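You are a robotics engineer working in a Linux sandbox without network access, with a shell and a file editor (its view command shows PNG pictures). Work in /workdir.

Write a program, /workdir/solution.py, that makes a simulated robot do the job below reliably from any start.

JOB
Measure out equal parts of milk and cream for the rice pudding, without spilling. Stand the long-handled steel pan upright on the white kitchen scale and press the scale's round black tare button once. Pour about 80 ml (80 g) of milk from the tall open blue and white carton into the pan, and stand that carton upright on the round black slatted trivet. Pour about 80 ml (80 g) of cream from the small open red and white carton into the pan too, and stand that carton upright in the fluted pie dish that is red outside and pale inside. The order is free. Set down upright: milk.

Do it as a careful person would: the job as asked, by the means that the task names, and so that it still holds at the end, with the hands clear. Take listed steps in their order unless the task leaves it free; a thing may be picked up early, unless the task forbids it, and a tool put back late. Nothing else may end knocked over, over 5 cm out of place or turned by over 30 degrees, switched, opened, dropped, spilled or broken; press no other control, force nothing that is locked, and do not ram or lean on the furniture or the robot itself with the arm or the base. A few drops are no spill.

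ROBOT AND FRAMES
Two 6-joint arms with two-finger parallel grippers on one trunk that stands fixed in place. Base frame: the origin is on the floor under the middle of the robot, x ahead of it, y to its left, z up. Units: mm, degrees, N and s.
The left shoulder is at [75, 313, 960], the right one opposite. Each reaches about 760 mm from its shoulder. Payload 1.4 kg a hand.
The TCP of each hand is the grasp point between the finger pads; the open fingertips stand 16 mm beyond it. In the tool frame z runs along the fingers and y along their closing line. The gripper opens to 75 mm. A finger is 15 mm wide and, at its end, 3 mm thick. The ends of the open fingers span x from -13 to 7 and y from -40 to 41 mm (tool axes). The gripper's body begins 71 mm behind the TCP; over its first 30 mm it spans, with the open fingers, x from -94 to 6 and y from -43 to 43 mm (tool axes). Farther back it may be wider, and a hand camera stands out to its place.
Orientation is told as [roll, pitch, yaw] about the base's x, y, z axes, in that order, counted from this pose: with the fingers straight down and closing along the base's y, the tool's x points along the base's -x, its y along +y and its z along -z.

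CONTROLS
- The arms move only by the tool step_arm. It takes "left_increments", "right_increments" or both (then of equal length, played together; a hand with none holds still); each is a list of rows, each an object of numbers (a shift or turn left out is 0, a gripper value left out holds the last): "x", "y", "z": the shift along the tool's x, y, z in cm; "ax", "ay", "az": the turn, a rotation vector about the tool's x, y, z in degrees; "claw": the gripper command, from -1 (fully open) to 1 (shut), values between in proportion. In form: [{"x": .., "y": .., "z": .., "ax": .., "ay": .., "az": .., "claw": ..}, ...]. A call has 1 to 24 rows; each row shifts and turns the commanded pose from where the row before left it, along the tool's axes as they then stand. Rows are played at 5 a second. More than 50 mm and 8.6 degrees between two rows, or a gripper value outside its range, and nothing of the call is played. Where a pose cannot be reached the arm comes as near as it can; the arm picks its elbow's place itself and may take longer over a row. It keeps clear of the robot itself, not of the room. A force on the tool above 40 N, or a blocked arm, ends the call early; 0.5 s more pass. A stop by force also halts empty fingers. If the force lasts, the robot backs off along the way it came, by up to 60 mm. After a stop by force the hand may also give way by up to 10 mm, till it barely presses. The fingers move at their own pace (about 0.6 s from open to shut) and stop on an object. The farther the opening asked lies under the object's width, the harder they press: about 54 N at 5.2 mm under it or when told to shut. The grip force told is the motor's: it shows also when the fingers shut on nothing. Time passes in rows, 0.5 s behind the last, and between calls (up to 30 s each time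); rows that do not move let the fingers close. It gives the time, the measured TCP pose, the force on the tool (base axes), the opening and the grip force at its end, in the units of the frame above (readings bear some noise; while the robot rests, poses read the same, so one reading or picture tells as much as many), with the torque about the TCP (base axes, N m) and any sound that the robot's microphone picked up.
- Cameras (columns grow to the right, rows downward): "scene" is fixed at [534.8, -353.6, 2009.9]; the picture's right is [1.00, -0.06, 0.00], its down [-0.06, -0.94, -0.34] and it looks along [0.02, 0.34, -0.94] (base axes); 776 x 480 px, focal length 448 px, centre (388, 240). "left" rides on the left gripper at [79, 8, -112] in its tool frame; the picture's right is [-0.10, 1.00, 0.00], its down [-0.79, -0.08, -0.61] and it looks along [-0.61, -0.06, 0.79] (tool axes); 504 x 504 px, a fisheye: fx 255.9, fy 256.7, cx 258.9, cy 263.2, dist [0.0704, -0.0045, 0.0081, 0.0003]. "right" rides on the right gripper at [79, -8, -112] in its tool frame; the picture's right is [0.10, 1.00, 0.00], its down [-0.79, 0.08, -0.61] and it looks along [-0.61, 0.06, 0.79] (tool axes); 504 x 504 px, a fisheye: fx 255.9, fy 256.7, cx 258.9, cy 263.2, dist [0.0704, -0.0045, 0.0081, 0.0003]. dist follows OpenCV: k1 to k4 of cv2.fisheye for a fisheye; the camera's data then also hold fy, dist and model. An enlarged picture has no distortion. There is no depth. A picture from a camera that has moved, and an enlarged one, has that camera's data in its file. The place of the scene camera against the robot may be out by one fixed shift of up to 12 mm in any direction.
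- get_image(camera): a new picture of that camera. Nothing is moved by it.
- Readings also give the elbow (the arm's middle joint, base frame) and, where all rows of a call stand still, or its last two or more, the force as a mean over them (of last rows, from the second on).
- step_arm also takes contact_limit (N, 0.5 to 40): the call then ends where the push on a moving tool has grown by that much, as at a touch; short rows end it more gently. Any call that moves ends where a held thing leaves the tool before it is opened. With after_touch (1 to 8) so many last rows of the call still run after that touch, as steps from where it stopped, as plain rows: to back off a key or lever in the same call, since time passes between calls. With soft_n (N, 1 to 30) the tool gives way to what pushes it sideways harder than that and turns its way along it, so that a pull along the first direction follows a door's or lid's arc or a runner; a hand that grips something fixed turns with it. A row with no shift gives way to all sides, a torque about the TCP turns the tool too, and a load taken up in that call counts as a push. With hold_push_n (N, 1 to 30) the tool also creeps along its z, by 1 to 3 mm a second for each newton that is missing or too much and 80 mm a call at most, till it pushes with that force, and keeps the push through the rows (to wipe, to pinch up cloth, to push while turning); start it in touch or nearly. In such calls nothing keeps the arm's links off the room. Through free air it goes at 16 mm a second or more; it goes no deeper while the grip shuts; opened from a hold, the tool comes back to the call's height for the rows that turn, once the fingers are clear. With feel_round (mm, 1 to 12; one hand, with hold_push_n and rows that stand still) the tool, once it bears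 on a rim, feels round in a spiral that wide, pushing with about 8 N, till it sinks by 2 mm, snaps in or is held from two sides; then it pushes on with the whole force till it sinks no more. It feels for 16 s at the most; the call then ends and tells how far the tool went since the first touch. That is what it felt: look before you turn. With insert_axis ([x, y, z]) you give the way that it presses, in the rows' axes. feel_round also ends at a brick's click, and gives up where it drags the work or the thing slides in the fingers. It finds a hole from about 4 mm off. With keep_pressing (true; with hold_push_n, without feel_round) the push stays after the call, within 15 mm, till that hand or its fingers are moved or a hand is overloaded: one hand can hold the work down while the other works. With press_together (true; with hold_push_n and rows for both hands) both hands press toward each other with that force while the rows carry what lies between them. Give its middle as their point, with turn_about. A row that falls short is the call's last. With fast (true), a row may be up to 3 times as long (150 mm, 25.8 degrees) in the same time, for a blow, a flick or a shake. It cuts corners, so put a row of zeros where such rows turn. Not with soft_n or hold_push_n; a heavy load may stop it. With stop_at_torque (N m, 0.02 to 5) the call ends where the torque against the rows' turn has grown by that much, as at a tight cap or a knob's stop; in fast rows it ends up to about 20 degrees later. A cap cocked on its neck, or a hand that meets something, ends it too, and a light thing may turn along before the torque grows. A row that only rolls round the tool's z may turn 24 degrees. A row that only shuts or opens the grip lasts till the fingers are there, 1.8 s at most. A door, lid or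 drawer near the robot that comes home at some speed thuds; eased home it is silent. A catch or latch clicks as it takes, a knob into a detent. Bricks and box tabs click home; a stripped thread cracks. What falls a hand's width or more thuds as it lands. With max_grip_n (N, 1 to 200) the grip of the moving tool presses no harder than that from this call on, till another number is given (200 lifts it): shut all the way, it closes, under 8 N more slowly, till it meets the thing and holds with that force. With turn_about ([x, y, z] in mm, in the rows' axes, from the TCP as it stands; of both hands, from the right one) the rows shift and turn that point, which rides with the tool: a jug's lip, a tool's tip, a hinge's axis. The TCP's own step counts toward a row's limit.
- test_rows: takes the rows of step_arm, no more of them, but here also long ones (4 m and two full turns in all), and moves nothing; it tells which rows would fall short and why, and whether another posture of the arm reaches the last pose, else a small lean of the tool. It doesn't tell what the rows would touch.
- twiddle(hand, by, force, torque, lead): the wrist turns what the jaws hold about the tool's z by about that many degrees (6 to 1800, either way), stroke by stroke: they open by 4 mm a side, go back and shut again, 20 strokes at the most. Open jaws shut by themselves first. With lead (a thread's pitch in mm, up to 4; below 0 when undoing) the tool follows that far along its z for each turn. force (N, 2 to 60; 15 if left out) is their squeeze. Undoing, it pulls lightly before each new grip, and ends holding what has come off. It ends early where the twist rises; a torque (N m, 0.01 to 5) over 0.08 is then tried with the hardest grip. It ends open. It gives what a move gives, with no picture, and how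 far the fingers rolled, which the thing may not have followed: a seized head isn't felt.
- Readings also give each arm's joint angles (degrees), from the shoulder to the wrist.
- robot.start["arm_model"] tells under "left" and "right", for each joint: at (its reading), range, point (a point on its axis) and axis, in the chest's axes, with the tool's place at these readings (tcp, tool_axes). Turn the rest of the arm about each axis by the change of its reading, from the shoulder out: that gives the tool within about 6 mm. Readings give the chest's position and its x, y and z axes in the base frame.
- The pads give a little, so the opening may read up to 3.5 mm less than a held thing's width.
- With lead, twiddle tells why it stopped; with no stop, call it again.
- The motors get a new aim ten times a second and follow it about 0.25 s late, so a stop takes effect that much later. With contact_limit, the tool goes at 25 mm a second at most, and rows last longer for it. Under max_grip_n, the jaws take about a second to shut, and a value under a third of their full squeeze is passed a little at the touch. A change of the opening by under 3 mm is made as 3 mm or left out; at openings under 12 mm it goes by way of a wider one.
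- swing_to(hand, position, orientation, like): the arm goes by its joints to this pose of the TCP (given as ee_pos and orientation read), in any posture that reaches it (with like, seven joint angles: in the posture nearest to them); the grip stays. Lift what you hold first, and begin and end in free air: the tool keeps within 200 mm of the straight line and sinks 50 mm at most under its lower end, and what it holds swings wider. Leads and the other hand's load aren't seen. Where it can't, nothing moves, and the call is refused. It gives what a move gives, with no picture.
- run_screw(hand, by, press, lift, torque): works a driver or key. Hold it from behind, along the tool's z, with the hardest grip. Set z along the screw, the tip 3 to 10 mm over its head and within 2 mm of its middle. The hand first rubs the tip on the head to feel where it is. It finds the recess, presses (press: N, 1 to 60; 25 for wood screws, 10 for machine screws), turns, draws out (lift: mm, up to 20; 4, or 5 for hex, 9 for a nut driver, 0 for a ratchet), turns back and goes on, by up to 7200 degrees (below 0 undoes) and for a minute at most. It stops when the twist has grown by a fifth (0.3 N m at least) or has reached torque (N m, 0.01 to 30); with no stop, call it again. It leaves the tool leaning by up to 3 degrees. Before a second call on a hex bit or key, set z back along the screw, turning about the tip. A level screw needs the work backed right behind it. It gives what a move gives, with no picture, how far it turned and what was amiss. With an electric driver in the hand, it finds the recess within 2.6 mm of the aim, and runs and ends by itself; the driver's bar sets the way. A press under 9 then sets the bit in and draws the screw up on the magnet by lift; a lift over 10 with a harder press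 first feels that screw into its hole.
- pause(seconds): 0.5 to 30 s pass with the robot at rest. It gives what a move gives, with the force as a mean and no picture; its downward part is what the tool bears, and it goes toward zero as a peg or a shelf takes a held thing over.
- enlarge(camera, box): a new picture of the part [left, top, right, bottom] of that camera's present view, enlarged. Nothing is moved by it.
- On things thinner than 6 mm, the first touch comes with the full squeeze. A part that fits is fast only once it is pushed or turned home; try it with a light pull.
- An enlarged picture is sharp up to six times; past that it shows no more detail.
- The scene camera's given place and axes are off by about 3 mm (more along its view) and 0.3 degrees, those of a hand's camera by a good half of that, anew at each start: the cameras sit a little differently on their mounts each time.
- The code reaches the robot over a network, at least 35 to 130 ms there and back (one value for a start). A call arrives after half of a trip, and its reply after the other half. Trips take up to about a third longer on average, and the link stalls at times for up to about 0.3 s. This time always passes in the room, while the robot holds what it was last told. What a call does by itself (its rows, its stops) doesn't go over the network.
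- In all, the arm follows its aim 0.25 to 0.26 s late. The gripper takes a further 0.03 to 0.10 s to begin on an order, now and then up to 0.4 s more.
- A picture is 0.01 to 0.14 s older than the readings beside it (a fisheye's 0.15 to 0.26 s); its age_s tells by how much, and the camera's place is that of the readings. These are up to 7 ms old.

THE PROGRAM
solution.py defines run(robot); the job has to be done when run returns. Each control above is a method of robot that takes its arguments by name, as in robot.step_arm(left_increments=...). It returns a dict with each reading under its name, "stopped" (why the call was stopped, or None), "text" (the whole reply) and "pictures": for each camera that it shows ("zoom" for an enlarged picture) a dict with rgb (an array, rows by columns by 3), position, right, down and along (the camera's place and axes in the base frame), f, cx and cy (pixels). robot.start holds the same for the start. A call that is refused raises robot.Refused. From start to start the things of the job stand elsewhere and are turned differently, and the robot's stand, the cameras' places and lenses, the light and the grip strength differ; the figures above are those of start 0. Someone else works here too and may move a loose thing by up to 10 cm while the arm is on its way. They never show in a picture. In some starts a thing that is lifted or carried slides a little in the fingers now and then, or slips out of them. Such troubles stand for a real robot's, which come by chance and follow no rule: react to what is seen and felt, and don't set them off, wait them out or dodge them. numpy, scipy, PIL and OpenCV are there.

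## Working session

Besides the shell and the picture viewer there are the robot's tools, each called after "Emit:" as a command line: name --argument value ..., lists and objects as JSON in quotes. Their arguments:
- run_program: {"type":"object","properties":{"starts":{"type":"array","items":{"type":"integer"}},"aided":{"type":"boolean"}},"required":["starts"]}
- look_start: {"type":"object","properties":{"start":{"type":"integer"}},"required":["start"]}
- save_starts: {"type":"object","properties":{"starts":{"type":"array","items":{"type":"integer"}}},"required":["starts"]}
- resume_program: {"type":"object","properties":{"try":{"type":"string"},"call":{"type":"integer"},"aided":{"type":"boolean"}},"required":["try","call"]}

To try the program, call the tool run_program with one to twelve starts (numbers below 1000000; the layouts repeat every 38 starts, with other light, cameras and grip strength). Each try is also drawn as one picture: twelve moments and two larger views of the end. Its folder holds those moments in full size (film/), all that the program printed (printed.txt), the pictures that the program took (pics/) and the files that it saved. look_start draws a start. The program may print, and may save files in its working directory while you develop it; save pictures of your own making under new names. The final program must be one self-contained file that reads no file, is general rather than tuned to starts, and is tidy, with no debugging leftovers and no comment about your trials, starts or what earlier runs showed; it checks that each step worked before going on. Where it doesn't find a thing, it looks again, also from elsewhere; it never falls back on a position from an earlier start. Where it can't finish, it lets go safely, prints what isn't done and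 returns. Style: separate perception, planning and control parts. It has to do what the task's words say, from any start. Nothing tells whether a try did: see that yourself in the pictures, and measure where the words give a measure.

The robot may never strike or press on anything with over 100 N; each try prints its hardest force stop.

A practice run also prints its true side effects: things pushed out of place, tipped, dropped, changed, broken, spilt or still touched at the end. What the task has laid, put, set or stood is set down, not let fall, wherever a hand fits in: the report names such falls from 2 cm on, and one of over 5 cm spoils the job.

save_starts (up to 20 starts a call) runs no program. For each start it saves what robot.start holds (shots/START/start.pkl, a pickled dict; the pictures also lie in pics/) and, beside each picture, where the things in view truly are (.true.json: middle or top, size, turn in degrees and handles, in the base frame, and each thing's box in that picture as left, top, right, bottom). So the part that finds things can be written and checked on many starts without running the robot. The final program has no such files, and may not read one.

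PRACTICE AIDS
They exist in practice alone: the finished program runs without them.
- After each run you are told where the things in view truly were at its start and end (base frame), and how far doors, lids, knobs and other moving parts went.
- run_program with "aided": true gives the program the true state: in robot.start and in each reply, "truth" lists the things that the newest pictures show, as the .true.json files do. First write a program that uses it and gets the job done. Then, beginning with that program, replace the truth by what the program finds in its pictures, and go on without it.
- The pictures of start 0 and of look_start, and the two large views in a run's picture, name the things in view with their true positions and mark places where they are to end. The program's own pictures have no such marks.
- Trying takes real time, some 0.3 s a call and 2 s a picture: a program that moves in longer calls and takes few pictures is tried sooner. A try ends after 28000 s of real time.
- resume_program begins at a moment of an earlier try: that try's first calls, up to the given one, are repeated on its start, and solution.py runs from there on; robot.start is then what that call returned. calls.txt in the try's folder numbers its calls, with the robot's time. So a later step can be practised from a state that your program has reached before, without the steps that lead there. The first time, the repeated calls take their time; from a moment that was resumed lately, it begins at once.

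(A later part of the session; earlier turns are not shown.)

View /workdir/v/a.png

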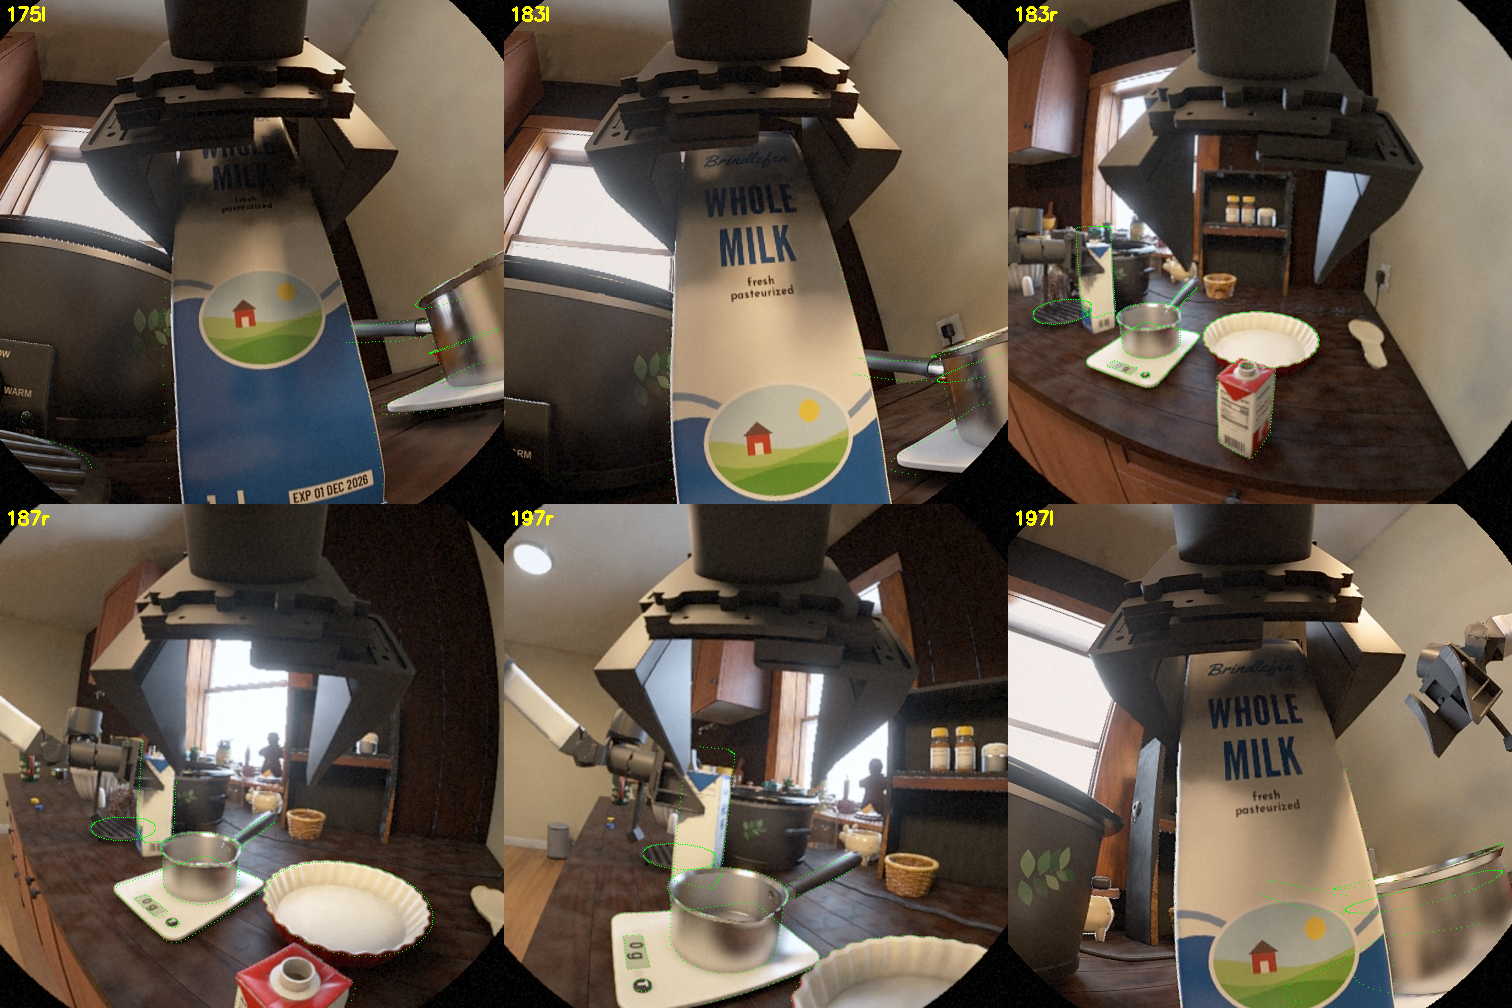

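```bash
cd /workdir; ls; wc -l src/*; cat lg.sh; grep '!!!\|STOPPED\|NEED' runs/019_start*/log.txt | cut -c1-200
```

```text
__pycache__
bed.py
build.sh
cam1.py
cam2.py
cam3.py
cam4.py
cam5.py
cam6.py
cam7.py
cam8.py
chain.py
cmdoff.py
crop.py
crop2.py
dev
devsol.py
dry.py
e1.py
e10.py
e2.py
e3.py
e4.py
e5.py
e6.py
e7.py
e8.py
e9.py
ed.py
err1.py
est.py
feas.py
fr.py
k0.py
lg.sh
lk.py
meas.py
mon.sh
mont.py
moves.py
o0.txt
o1.txt
ocr0.py
ocr1.py
ocr2.py
off.py
osc.py
pics
plan0.py
plan1.py
plan2.py
runs
sfm0.py
sfm1.py
sfm2.py
shape.py
shots
sim.py
sol.py
solution.py
src
src_015
start0
summ.py
t1.py
t10.py
t11.py
t12.py
t13.py
t2.py
t3.py
t4.py
t5.py
t6.py
t7.py
t7b.py
t8.py
t9.py
v
  195 src/a_geometry.py
  153 src/b_models.py
  521 src/c_perception.py
   57 src/d_display.py
  395 src/e_planning.py
  237 src/f_control.py
  422 src/g_job.py
 1980 total
#!/bin/bash
# lg.sh run from to : brief log
awk -v a=${2:-0} -v b=${3:-9999} '$1>=a && $1<=b' /workdir/runs/$1/log.txt | grep -v -e '  tilt ' -e ' gap left\| gap right' | sed -e 's/ cpu[0-9.]*$//' -e 's/  */ /g' -e 's/\. / /g' -e 's/\[ /[/g' -e 's/ -\?0 -\?0 -\?0 \?\]/]/g' | cut -c1-${W:-230}
runs/019_start0/log.txt: 81 117.9 STOPPED stopped in row 2 (left hand): the arm was blocked; the commanded pose is now the measured one time: 117.9
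runs/019_start0/log.txt: 81 117.9 !!! Setback a move was stopped: stopped in row 2 (left hand): the arm was blocked; the commanded pose is now the measured one
runs/019_start0/log.txt: 82 119.9 STOPPED stopped in row 4 (left hand): the arm was blocked; the commanded pose is now the measured one time: 119.9
runs/019_start0/log.txt: 82 119.9 !!! Setback a move was stopped: stopped in row 4 (left hand): the arm was blocked; the commanded pose is now the measured one
runs/019_start0/log.txt: 83 121.7 STOPPED stopped in row 3 (left hand): the arm was blocked; the commanded pose is now the measured one time: 121.7
runs/019_start0/log.txt: 83 121.7 !!! Setback a move was stopped: stopped in row 3 (left hand): the arm was blocked; the commanded pose is now the measured one
runs/019_start0/log.txt: 84 123.5 STOPPED stopped in row 3 (left hand): the arm was blocked; the commanded pose is now the measured one time: 123.5
runs/019_start0/log.txt: 84 123.5 !!! Setback a move was stopped: stopped in row 3 (left hand): the arm was blocked; the commanded pose is now the measured one
runs/019_start0/log.txt: 85 125.3 STOPPED stopped in row 3 (left hand): the arm was blocked; the commanded pose is now the measured one time: 125.3
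runs/019_start0/log.txt: 85 125.3 !!! Setback a move was stopped: stopped in row 3 (left hand): the arm was blocked; the commanded pose is now the measured one
runs/019_start0/log.txt: 86 127.2 STOPPED stopped in row 3 (left hand): the arm was blocked; the commanded pose is now the measured one time: 127.2
runs/019_start0/log.txt: 86 127.2 !!! Setback a move was stopped: stopped in row 3 (left hand): the arm was blocked; the commanded pose is now the measured one
runs/019_start0/log.txt: 87 129.0 STOPPED stopped in row 3 (left hand): the arm was blocked; the commanded pose is now the measured one time: 129.0
runs/019_start0/log.txt: 87 129.0 !!! Setback a move was stopped: stopped in row 3 (left hand): the arm was blocked; the commanded pose is now the measured one
runs/019_start0/log.txt:106 147.6   NEED pan
runs/019_start0/log.txt:112 151.9 !!! Lost pan
runs/019_start0/log.txt:197 255.5 STOPPED stopped in row 4 (left hand): the arm was blocked; the commanded pose is now the measured one time: 255.5
runs/019_start0/log.txt:197 255.5 !!! Setback a move was stopped: stopped in row 4 (left hand): the arm was blocked; the commanded pose is now the measured one
runs/019_start0/log.txt:217 278.0 STOPPED stopped in row 2 (left hand): the arm was blocked; the commanded pose is now the measured one time: 278.0
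runs/019_start0/log.txt:217 278.0 !!! Setback a move was stopped: stopped in row 2 (left hand): the arm was blocked; the commanded pose is now the measured one
runs/019_start0/log.txt:218 279.7 STOPPED stopped in row 3 (left hand): the arm was blocked; the commanded pose is now the measured one time: 279.7
runs/019_start0/log.txt:218 279.7 !!! Setback a move was stopped: stopped in row 3 (left hand): the arm was blocked; the commanded pose is now the measured one
runs/019_start0/log.txt:359 383.2 !!! Lost milk
runs/019_start16/log.txt: 93 134.4   NEED pan
runs/019_start16/log.txt:310 341.7   NEED trivet
runs/019_start16/log.txt:320 351.6 !!! Lost trivet
runs/019_start16/log.txt:374 438.0 !!! Setback the milk does not come to rest on the counter
runs/019_start16/log.txt:389 456.6 !!! Setback the milk does not come to rest on the counter
runs/019_start16/log.txt:404 474.9 !!! Setback the milk does not come to rest on the counter
runs/019_start30/log.txt:391 416.0 !!! Setback the scale's display cannot be read
runs/019_start30/log.txt:412 443.3 !!! Setback a pose is out of the right arm's reach
runs/019_start30/log.txt:412 443.3 !!! Setback a pose is out of the right arm's reach
runs/019_start30/log.txt:480 526.0 !!! Lost trivet
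runs/019_start30/log.txt:681 748.4 STOPPED stopped in row 15 (right hand): the arm was blocked; the commanded pose is now the measured one time: 748.4
runs/019_start30/log.txt:681 748.4 !!! Setback a move was stopped: stopped in row 15 (right hand): the arm was blocked; the commanded pose is now the measured one
runs/019_start30/log.txt:717 791.6 !!! Lost trivet
runs/019_start44/log.txt: 92 132.8   NEED pan
runs/019_start44/log.txt: 98 137.3 !!! Lost pan
runs/019_start46/log.txt:468 464.6   NEED cream
runs/019_start46/log.txt:474 469.0 !!! Lost cream
runs/019_start50/log.txt:293 310.2   NEED trivet
runs/019_start50/log.txt:303 319.2 !!! Lost trivet
runs/019_start50/log.txt:492 505.7   NEED cream
runs/019_start52/log.txt:101 135.8 !!! Lost pan
runs/019_start52/log.txt:180 241.0 !!! Lost milk
runs/019_start52/log.txt:187 247.4 !!! Lost milk
runs/019_start52/log.txt:223 295.5 !!! Lost pan
runs/019_start52/log.txt:230 302.7 !!! Lost pan
runs/019_start52/log.txt:249 328.8 !!! Lost pan
runs/019_start52/log.txt:256 335.8 !!! Lost pan
runs/019_start52/log.txt:263 342.8 !!! Lost pan
runs/019_start52/log.txt:270 349.8 !!! Lost pan
runs/019_start52/log.txt:309 394.3 !!! Lost pan
runs/019_start52/log.txt:332 424.2 !!! Lost pan
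runs/019_start52/log.txt:359 457.2 !!! Lost pan
runs/019_start52/log.txt:392 495.5 !!! Lost pan
runs/019_start52/log.txt:425 534.6 !!! Lost pan
runs/019_start52/log.txt:432 541.7 !!! Lost pan
runs/019_start52/log.txt:439 548.8 !!! Lost pan
runs/019_start52/log.txt:446 555.9 !!! Lost pan
runs/019_start52/log.txt:453 562.9 !!! Lost pan
runs/019_start52/log.txt:460 569.9 !!! Lost pan
runs/019_start52/log.txt:467 576.9 !!! Lost pan
runs/019_start52/log.txt:474 583.8 !!! Lost pan
runs/019_start53/log.txt: 98 140.2   NEED pan
runs/019_start7/log.txt:101 139.0   NEED pan
runs/019_start7/log.txt:107 143.4 !!! Lost pan
```

```bash
cd /workdir; cat src/g_job.py
```

```text
# ---------------------------------------------------------------------------
# The job
# ---------------------------------------------------------------------------

PORTION, SHORTFALL, DRY_TILT = 80.0, 4.0, 48.0
STANDS = {"pan": "scale", "milk": "trivet", "cream": "dish"}
SUPPORTS = {"scale": (PLATFORM, 36.0), "trivet": (TRIVET_TOP * UP, 42.0), "dish": (DISH_FLOOR * UP, 66.0)}
LOADS = {"pan": (3.8, (18.0, 0.0, 38.0)), "milk": (2.0, (0.0, 0.0, 80.0)), "cream": (1.8, (0.0, 0.0, 50.0))}
SURVEY = np.array([(0, -18, 76, 80, 0, 0), (28, -18, 76, 80, -10, -25), (30, 5, 50, 79, -25, 15), (0, 10, 36, 78, 0, 0),
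                   (-30, 0, 58, 79, 25, -15), (-28, -30, 82, 78, 10, 25), (0, -27, 100, 48, 0, 0)], float)
MAX_SETBACKS, MAX_STEPS, AWKWARD = 20, 60, 35.0


def survey_joints(side, number):
    sign = -1.0 if side == "left" else 1.0
    return SURVEY[number] * (sign, 1, 1, 1, -sign, sign) + (10, 0, 0, 0, 90, 0)


class Job:
    """Does whichever step is due, and gets over setbacks by looking and planning anew."""

    def __init__(self, robot):
        self.world = World()
        self.body = Body(robot, self.world)
        self.counter, self.random = np.empty((0, 2)), np.random.default_rng(0)
        self.views, self.seen, self.checked, self.blind_spots = [], set(), set(), []
        self.tared, self.finished, self.zero, self.poured = False, False, {}, {}

    # Knowing where things are

    def room(self, side, parked=False):
        joints = {side: survey_joints(side, 0) for side in SIDES} if parked else self.body.joints()
        return Room(self.world, side, self.counter, joints, self.body.gaps())

    def stands(self, name):
        """Whether a thing rests on its stand."""
        if name in self.world.holder or not {name, STANDS[name]} <= set(self.world.anchor):
            return False
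        middle, radius = SUPPORTS[STANDS[name]]
        offset = (inverse(self.world.pose(STANDS[name])) @ self.world.pose(name))[:3, 3] - middle
        return length(offset[:2]) < radius and abs(offset[2]) < 6.0

    def note_ground(self):
        self.counter = np.vstack([self.counter, footprints(self.world)])
        self.counter = self.counter[ConvexHull(self.counter).vertices]

    def survey(self):
        """Look over the counter from several sides, to learn the arms' errors and find the things."""
        body, views = self.body, []
        raised = {side: shift(z=max(0.0, 1015.0 - arm.reading[2, 3])) @ arm.reading for side, arm in body.arms.items()}
        body.swing({side: arm_joints(side, raised[side]).clip(JOINT_MIN, JOINT_MAX) for side in SIDES})
        for side in SIDES:
            body.home(side, survey_joints(side, 0))
        for number in (*range(1, len(SURVEY)), 0):
            body.swing({side: survey_joints(side, number) for side in SIDES})
            views += body.views()
        calibrate(self.world, views)
        if not [name for name in MODELS if detect(self.world, name, views, POOR_FIT)]:
            raise Trouble("none of the things is found")
        self.note_ground()

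    def place(self, name):
        """Where the foot of a thing is."""
        return self.world.placed(name, self.views[0])[:3, 3]

    def look(self, closely=None):
        """Follow the things in new pictures, and break off the step if two looks agree that one has been moved."""
        world, body, before, earlier, suspects = self.world, self.body, self.world.copy(), self.views, []
        for _ in range(2):
            if suspects:
                world.adopt(before)
                body.wait(2.0)
            self.views = body.views()
            close_ups = [body.close_up(side, self.place(closely) + 30.0 * UP, 150.0) for side in SIDES if closely]
            self.seen, gone = observe(world, earlier, self.views + [view for view in close_ups if view])
            suspects = displaced(before, world) + gone + [name for name in suspects if name not in self.seen]
            if not suspects:
                return
        self.note_ground()
        raise Lost(suspects[0])

    def need(self, name):
        """Make sure that a thing is where it is thought to be."""
        if name not in self.seen | self.checked:
            self.body.wait(1.5)
            self.look(closely=name)
            if name not in self.seen:
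                raise Lost(name)

    def find(self, name):
        """Look at a thing from several places with a free hand, and if need be all over the counter."""
        world, views = self.world, []
        self.look()
        places = [self.place(name)] if name in world.anchor else []
        for place in places + [np.array([560.0, y, COUNTER]) for y in (280.0, -280.0, 0.0)]:
            room = min((self.room(side) for side in SIDES if not self.body.load(side)),
                       key=lambda room: abs(room.facing(place)))
            lookouts = Lookouts(room, place + 30.0 * UP, (30.0, 42.0, 55.0), (25.0, 12.0))
            for tool in lookouts.rank(room.neighbour, room.neighbour)[1][:3]:
                self.body.set_gap(room.side, OPENING)
                self.travel(room.side, tool)
                views = views[-6:] + self.views
                if len(views) > 2 and name not in world.holder and detect(world, name, views):
                    self.seen.add(name)
                    break
            if name in self.seen:
                self.checked.add(name)
                return self.note_ground()
        raise Trouble(f"the {name} is not found standing upright")

    def weigh(self, sides=SIDES):
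        """What the scale shows to the first hand that can read it, or None."""
        for side in sides:
            view = self.body.close_up(side, carry(self.world.pose("scale"), DISPLAY[None])[0], 42.0)
            grams = view and read_display(self.world, view)
            if grams is not None:
                return grams
        return None

    def watch(self, side, lookouts):
        """Take a hand to a lookout from which it reads the scale, and give the reading."""
        fresh = [tool for tool in lookouts if all(length(tool[:3, 3] - spot) > 40.0 for spot in self.blind_spots)]
        self.body.set_gap(side, OPENING)
        for tool in fresh or lookouts:
            self.travel(side, tool)
            grams = self.weigh([side])
            if grams is not None:
                return grams
            self.blind_spots.append(tool[:3, 3])
        raise Setback("the scale's display cannot be read")

    # Moving

    def travel(self, side, goal):
        """Take a hand through free room to a pose, looking at each stop."""
        body, load = self.body, self.body.load(side)
        states = route(self.room(side), body.tool(side), goal, body.arms[side].gap, load, self.random)
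        for start, end in zip(states, states[1:]):
            pieces = int(span(start, end) / 300.0) + 1
            for state in between(start, end, np.arange(1, pieces + 1) / pieces):
                body.go(side, hand_pose(*state), CARRY_SPEED if load else FREE_SPEED)
                self.look()

    def park(self, side):
        if abs(self.body.arms[side].aim - survey_joints(side, 0)).max() > 3.0:
            self.travel(side, self.world.tool(side, survey_joints(side, 0)))
        self.body.set_gap(side, OPENING)

    # Steps

    def take(self, name):
        """Grip a thing and lift it."""
        world, body, stand, pour = self.world, self.body, STANDS[name], self.to_pour(name)
        room = self.room("left" if world.pose(name)[1, 3] > 0 else "right", parked=True)
        cost, side, grip = plan_grip(room, name, stand, pour)
        if not cost < AWKWARD:
            cost, side, grip = plan_grip(room, name, None, False)
        if side is None:
            raise Trouble(f"the {name} is out of reach")
        self.park(other(side))
        way = plan_way_out(self.room(side), name, world.pose(name), inverse(grip), STANDOFF)[1]
        body.set_gap(side, opening(name))
        self.travel(side, drawn_back(world.pose(name) @ grip, way, STANDOFF))
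        self.need(name)
        for _ in range(2):
            body.go(side, drawn_back(world.pose(name) @ grip, way, 0.0))
            body.trim(side)
            self.look()
        self.need(name)
        body.go(side, drawn_back(world.pose(name) @ grip, way, 0.0))
        body.go(side, world.pose(name) @ grip)
        body.set_gap(side, 0.0)
        if not body.holds(side, name):
            body.set_gap(side, opening(name))
            body.go(side, drawn_back(body.tool(side), way, STANDOFF))
            raise Lost(name)
        off = to_vector(inverse(world.tool(side, body.arms[side].joints)) @ world.pose(name) @ grip)
        self.lift(side, name, to_pose(off * (1, 0, 1, 0, 1, 0)) @ inverse(grip))

    def lift(self, side, name, held):
        """Lift a gripped thing, and put it back if it slips in the fingers."""
        world, body, arm = self.world, self.body, self.body.arms[side]
        pose, start, gap = world.pose(name), body.tool(side), arm.gap
        world.put(name, held, side)
        self.views = body.views()
        arm.point = carry(held, np.array([LOADS[name][1]]))[0]
        body.bear(side, LOADS[name][0] - 0.0098 * self.poured.get(name, 0.0))
        body.go(side, shift(z=LIFT) @ start)
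        body.trim(side, 3, weighing=True)
        self.look()
        slide = to_vector(inverse(held) @ world.pose(name))
        borne = arm.force > 0.5 * LOADS[name][0] if name == "pan" else name in self.seen
        if not (borne and abs(arm.gap - gap) < 2.0 and length(slide[:3]) < 18.0):
            body.go(side, shift(z=min(max(-slide[2], 0.0), LIFT)) @ start, 0.5 * NEAR_SPEED)
            body.bear(side, 0.0)
            self.release(name, pose)
            raise Lost(name)

    def release(self, name, pose):
        """Let go of a held thing that rests at a pose, and draw the hand back."""
        world, body, side, held = self.world, self.body, self.world.holder[name], self.world.pose(name)
        arm = body.arms[side]
        arm.force = 0.0
        body.play(side, [arm.joints] * 2)
        world.put(name, pose)
        body.set_gap(side, opening(name))
        way = plan_way_out(self.room(side), name, body.tool(side) @ held, held, 20.0)[1]
        body.go(side, drawn_back(body.tool(side), way, 20.0))

    def leave(self, name, stand, place):
        """Set a held thing down and let go; place gives its pose by the latest pictures."""
        world, body, side = self.world, self.body, self.world.holder[name]

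        def tool(height):
            return shift(z=height) @ place() @ inverse(world.pose(name))

        self.travel(side, tool(HOVER[stand]))
        if stand in MODELS:
            self.need(stand)
        body.go(side, tool(20.0))
        body.trim(side, weighing=True)
        self.look()
        body.go(side, tool(16.0))
        body.go(side, tool(-4.0), 0.5 * NEAR_SPEED)
        body.bear(side, -0.3, 5)
        pose = world.tool(side, body.arms[side].joints) @ world.pose(name)
        if abs(pose[2, 3] - place()[2, 3]) > 12.0:
            body.bear(side, LOADS[name][0])
            body.go(side, tool(HOVER[stand]))
            raise Setback(f"the {name} does not come to rest on the {stand}")
        self.release(name, upright(pose, place()[2, 3]))
        self.look()
        self.need(name)

    def tare(self):
        """Press the tare button, and see that the display goes to zero."""
        world, body = self.world, self.body
        plans = {side: plan_press(self.room(side, parked=True)) for side in SIDES}
        side = min(SIDES, key=lambda side: plans[side][0] + (side == "left"))
        cost, press = plans[side]
        if np.isinf(cost):
            raise Trouble("the tare button is out of reach")

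        def tool(height):
            return over_button(world.pose("scale"), press, height)

        self.park(other(side))
        body.set_gap(side, 0.0)
        self.travel(side, tool(80.0))
        if self.weigh([side, other(side)]) != 0:
            self.need("scale")
            for height in (35.0, 14.0):
                body.go(side, tool(height))
                body.trim(side)
                self.look()
            self.need("scale")
            body.arms[side].point = FINGERTIP
            body.go(side, tool(8.0))
            body.go(side, tool(-3.0), 0.5 * NEAR_SPEED)
            body.bear(side, -3.5, 4)
            body.bear(side, 0.0, 3)
            body.go(side, tool(14.0))
            body.go(side, tool(80.0))
            body.wait(3.0)
            self.look()
        for _ in range(3):
            grams = self.weigh([side, other(side)])
            if grams is None:
                room = self.room(side)
                grams = self.watch(side, room.display_lookouts.rank(room.neighbour, room.neighbour)[1])
            if abs(grams) <= 1:
                self.tared = True
                return
            body.wait(2.0)
        raise Setback("the scale has not gone to zero")

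    def pour(self, name, way, limit, lookouts):
        """Pour a portion from a held carton while the other hand watches the display."""
        world, body, side = self.world, self.body, self.world.holder[name]
        grams = self.watch(other(side), lookouts)
        zero, tilt = self.zero.setdefault(name, grams), 0.0

        def tool(tilts):
            return pouring(name, world.pose("pan"), way, tilts) @ inverse(world.pose(name))

        def tip(goal, speed=None):
            nonlocal tilt
            parts = eased(min(int(np.pi / 2 * abs(goal - tilt) / speed / ROW_TIME) + 2, ROWS_PER_CALL)) if speed else [1.0]
            tilts, tilt = between(tilt, goal, parts), goal
            body.follow(side, tool(tilts))

        def read(last):
            for _ in range(2):
                grams = self.weigh([other(side)])
                if grams is not None and -14.0 <= grams - zero - last <= 45.0:
                    body.arms[side].force -= 0.0098 * (grams - zero - last)
                    return grams - zero
            self.blind_spots.append(body.tool(other(side))[:3, 3])
            raise Setback("the scale's display cannot be read")

        self.travel(side, tool(np.array(0.0)))
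        self.need("pan")
        try:
            tip(DRY_TILT, 22.0)
            body.trim(side, weighing=True)
            self.look()
            tip(DRY_TILT, 22.0)
            grams = read(grams - zero)
            while grams < PORTION - SHORTFALL and tilt < limit:
                doser, waited = Doser(MODELS[name], PORTION, grams, body.time), 0
                while not doser.enough() and waited < 8:
                    tip(min(tilt + doser.step(tilt), limit))
                    doser.note(read(doser.grams), body.time)
                    waited += tilt >= limit and doser.rate < 0.5
                if waited < 8:
                    tip(tilt - min(doser.degrees(tilt, 6.0), 7.0), 6.0)
                body.wait(1.0)
                grams = read(doser.grams)
            self.poured[name] = grams
        finally:
            if name in world.holder:
                tip(min(tilt, max(tilt - 25.0, DRY_TILT)), 10.0)
                tip(min(tilt, DRY_TILT), 20.0)
                tip(0.0, 22.0)
        body.trim(side, weighing=True)
        self.look()

    def to_pour(self, name):
        return name in CARTONS and name not in self.poured

    def use(self, name):
        """Do what is due with a held thing, or else set it aside to take it better."""
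        world, stand, held = self.world, STANDS[name], self.world.pose(name)
        room = self.room(world.holder[name])
        if self.to_pour(name) and self.stands("pan"):
            cost, *plan = plan_pour(room, name, held)
            if cost < AWKWARD:
                return self.pour(name, *plan)
        else:
            if stand not in world.anchor:
                raise Lost(stand)
            cost, pose = plan_stand(self.room(room.side, parked=True), name, held, stand)
            if cost < AWKWARD:
                if plan_stand(room, name, held, stand)[0] > cost + 1.0 or stand == "scale":
                    self.park(other(room.side))
                return self.leave(name, stand, lambda: world.pose(stand) @ pose)
        self.park(other(room.side))
        cost, spot = plan_spot(self.room(room.side, parked=True), name, held, stand, self.to_pour(name))
        if np.isinf(cost):
            raise Trouble(f"there is no way to go on with the {name}")
        return self.leave(name, "counter", lambda: spot)

    def step(self):
        """Do the step that is due."""
        if not len(self.counter):
            return self.survey()
        for name in self.world.holder:
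            return self.use(name)
        for name, stand in STANDS.items():
            for thing in {name, stand} - set(self.world.anchor):
                raise Lost(thing)
            if self.to_pour(name) or not self.stands(name):
                return self.take(name)
            if not self.tared:
                return self.tare()
        for side in SIDES:
            self.park(side)
        self.look()
        self.finished = all(map(self.stands, STANDS))

    def work(self):
        setbacks, lost = 0, None
        for _ in range(MAX_STEPS):
            try:
                if lost:
                    self.find(lost)
                else:
                    self.step()
                    self.checked.clear()
                lost = None
            except Setback as setback:
                lost, setbacks = setback.args[0] if isinstance(setback, Lost) else lost, setbacks + 1
                if setbacks > MAX_SETBACKS:
                    raise
            if self.finished:
                return
        raise Trouble("it takes too many steps")

    def let_go(self):
        """Stand whatever is held where it is safe, and draw the hands back."""
        for name, side in list(self.world.holder.items()):
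            for _ in range(3):
                with contextlib.suppress(Trouble):
                    if name in self.world.holder:
                        spot = plan_spot(self.room(side), name, self.world.pose(name))[1]
                        if spot is not None:
                            self.leave(name, "counter", lambda: spot)
        for side in SIDES:
            with contextlib.suppress(Trouble):
                if len(self.counter) and not self.body.load(side):
                    self.park(side)

    def undone(self):
        """What is not done, in words."""
        missing = [f"the {name} is not on the {STANDS[name]}" for name in STANDS if not self.stands(name)]
        missing += [] if self.tared else ["the scale is not tared"]
        return missing + [f"{self.poured.get(name, 0):.0f} g of {name} are measured out, not {PORTION:.0f} g"
                          for name in CARTONS if abs(self.poured.get(name, 0) - PORTION) > 10.0]


def run(robot):
    job = Job(robot)
    try:
        job.work()
    except (Trouble, robot.Refused) as trouble:
        print(f"Stopped: {'cannot see the ' if isinstance(trouble, Lost) else ''}{trouble}.")
        job.let_go()
    missing = job.undone()
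    print("Not done: " + "; ".join(missing) + "." if missing else
          "Done: {milk:.0f} g of milk and {cream:.0f} g of cream are in the pan.".format(**job.poured))
```

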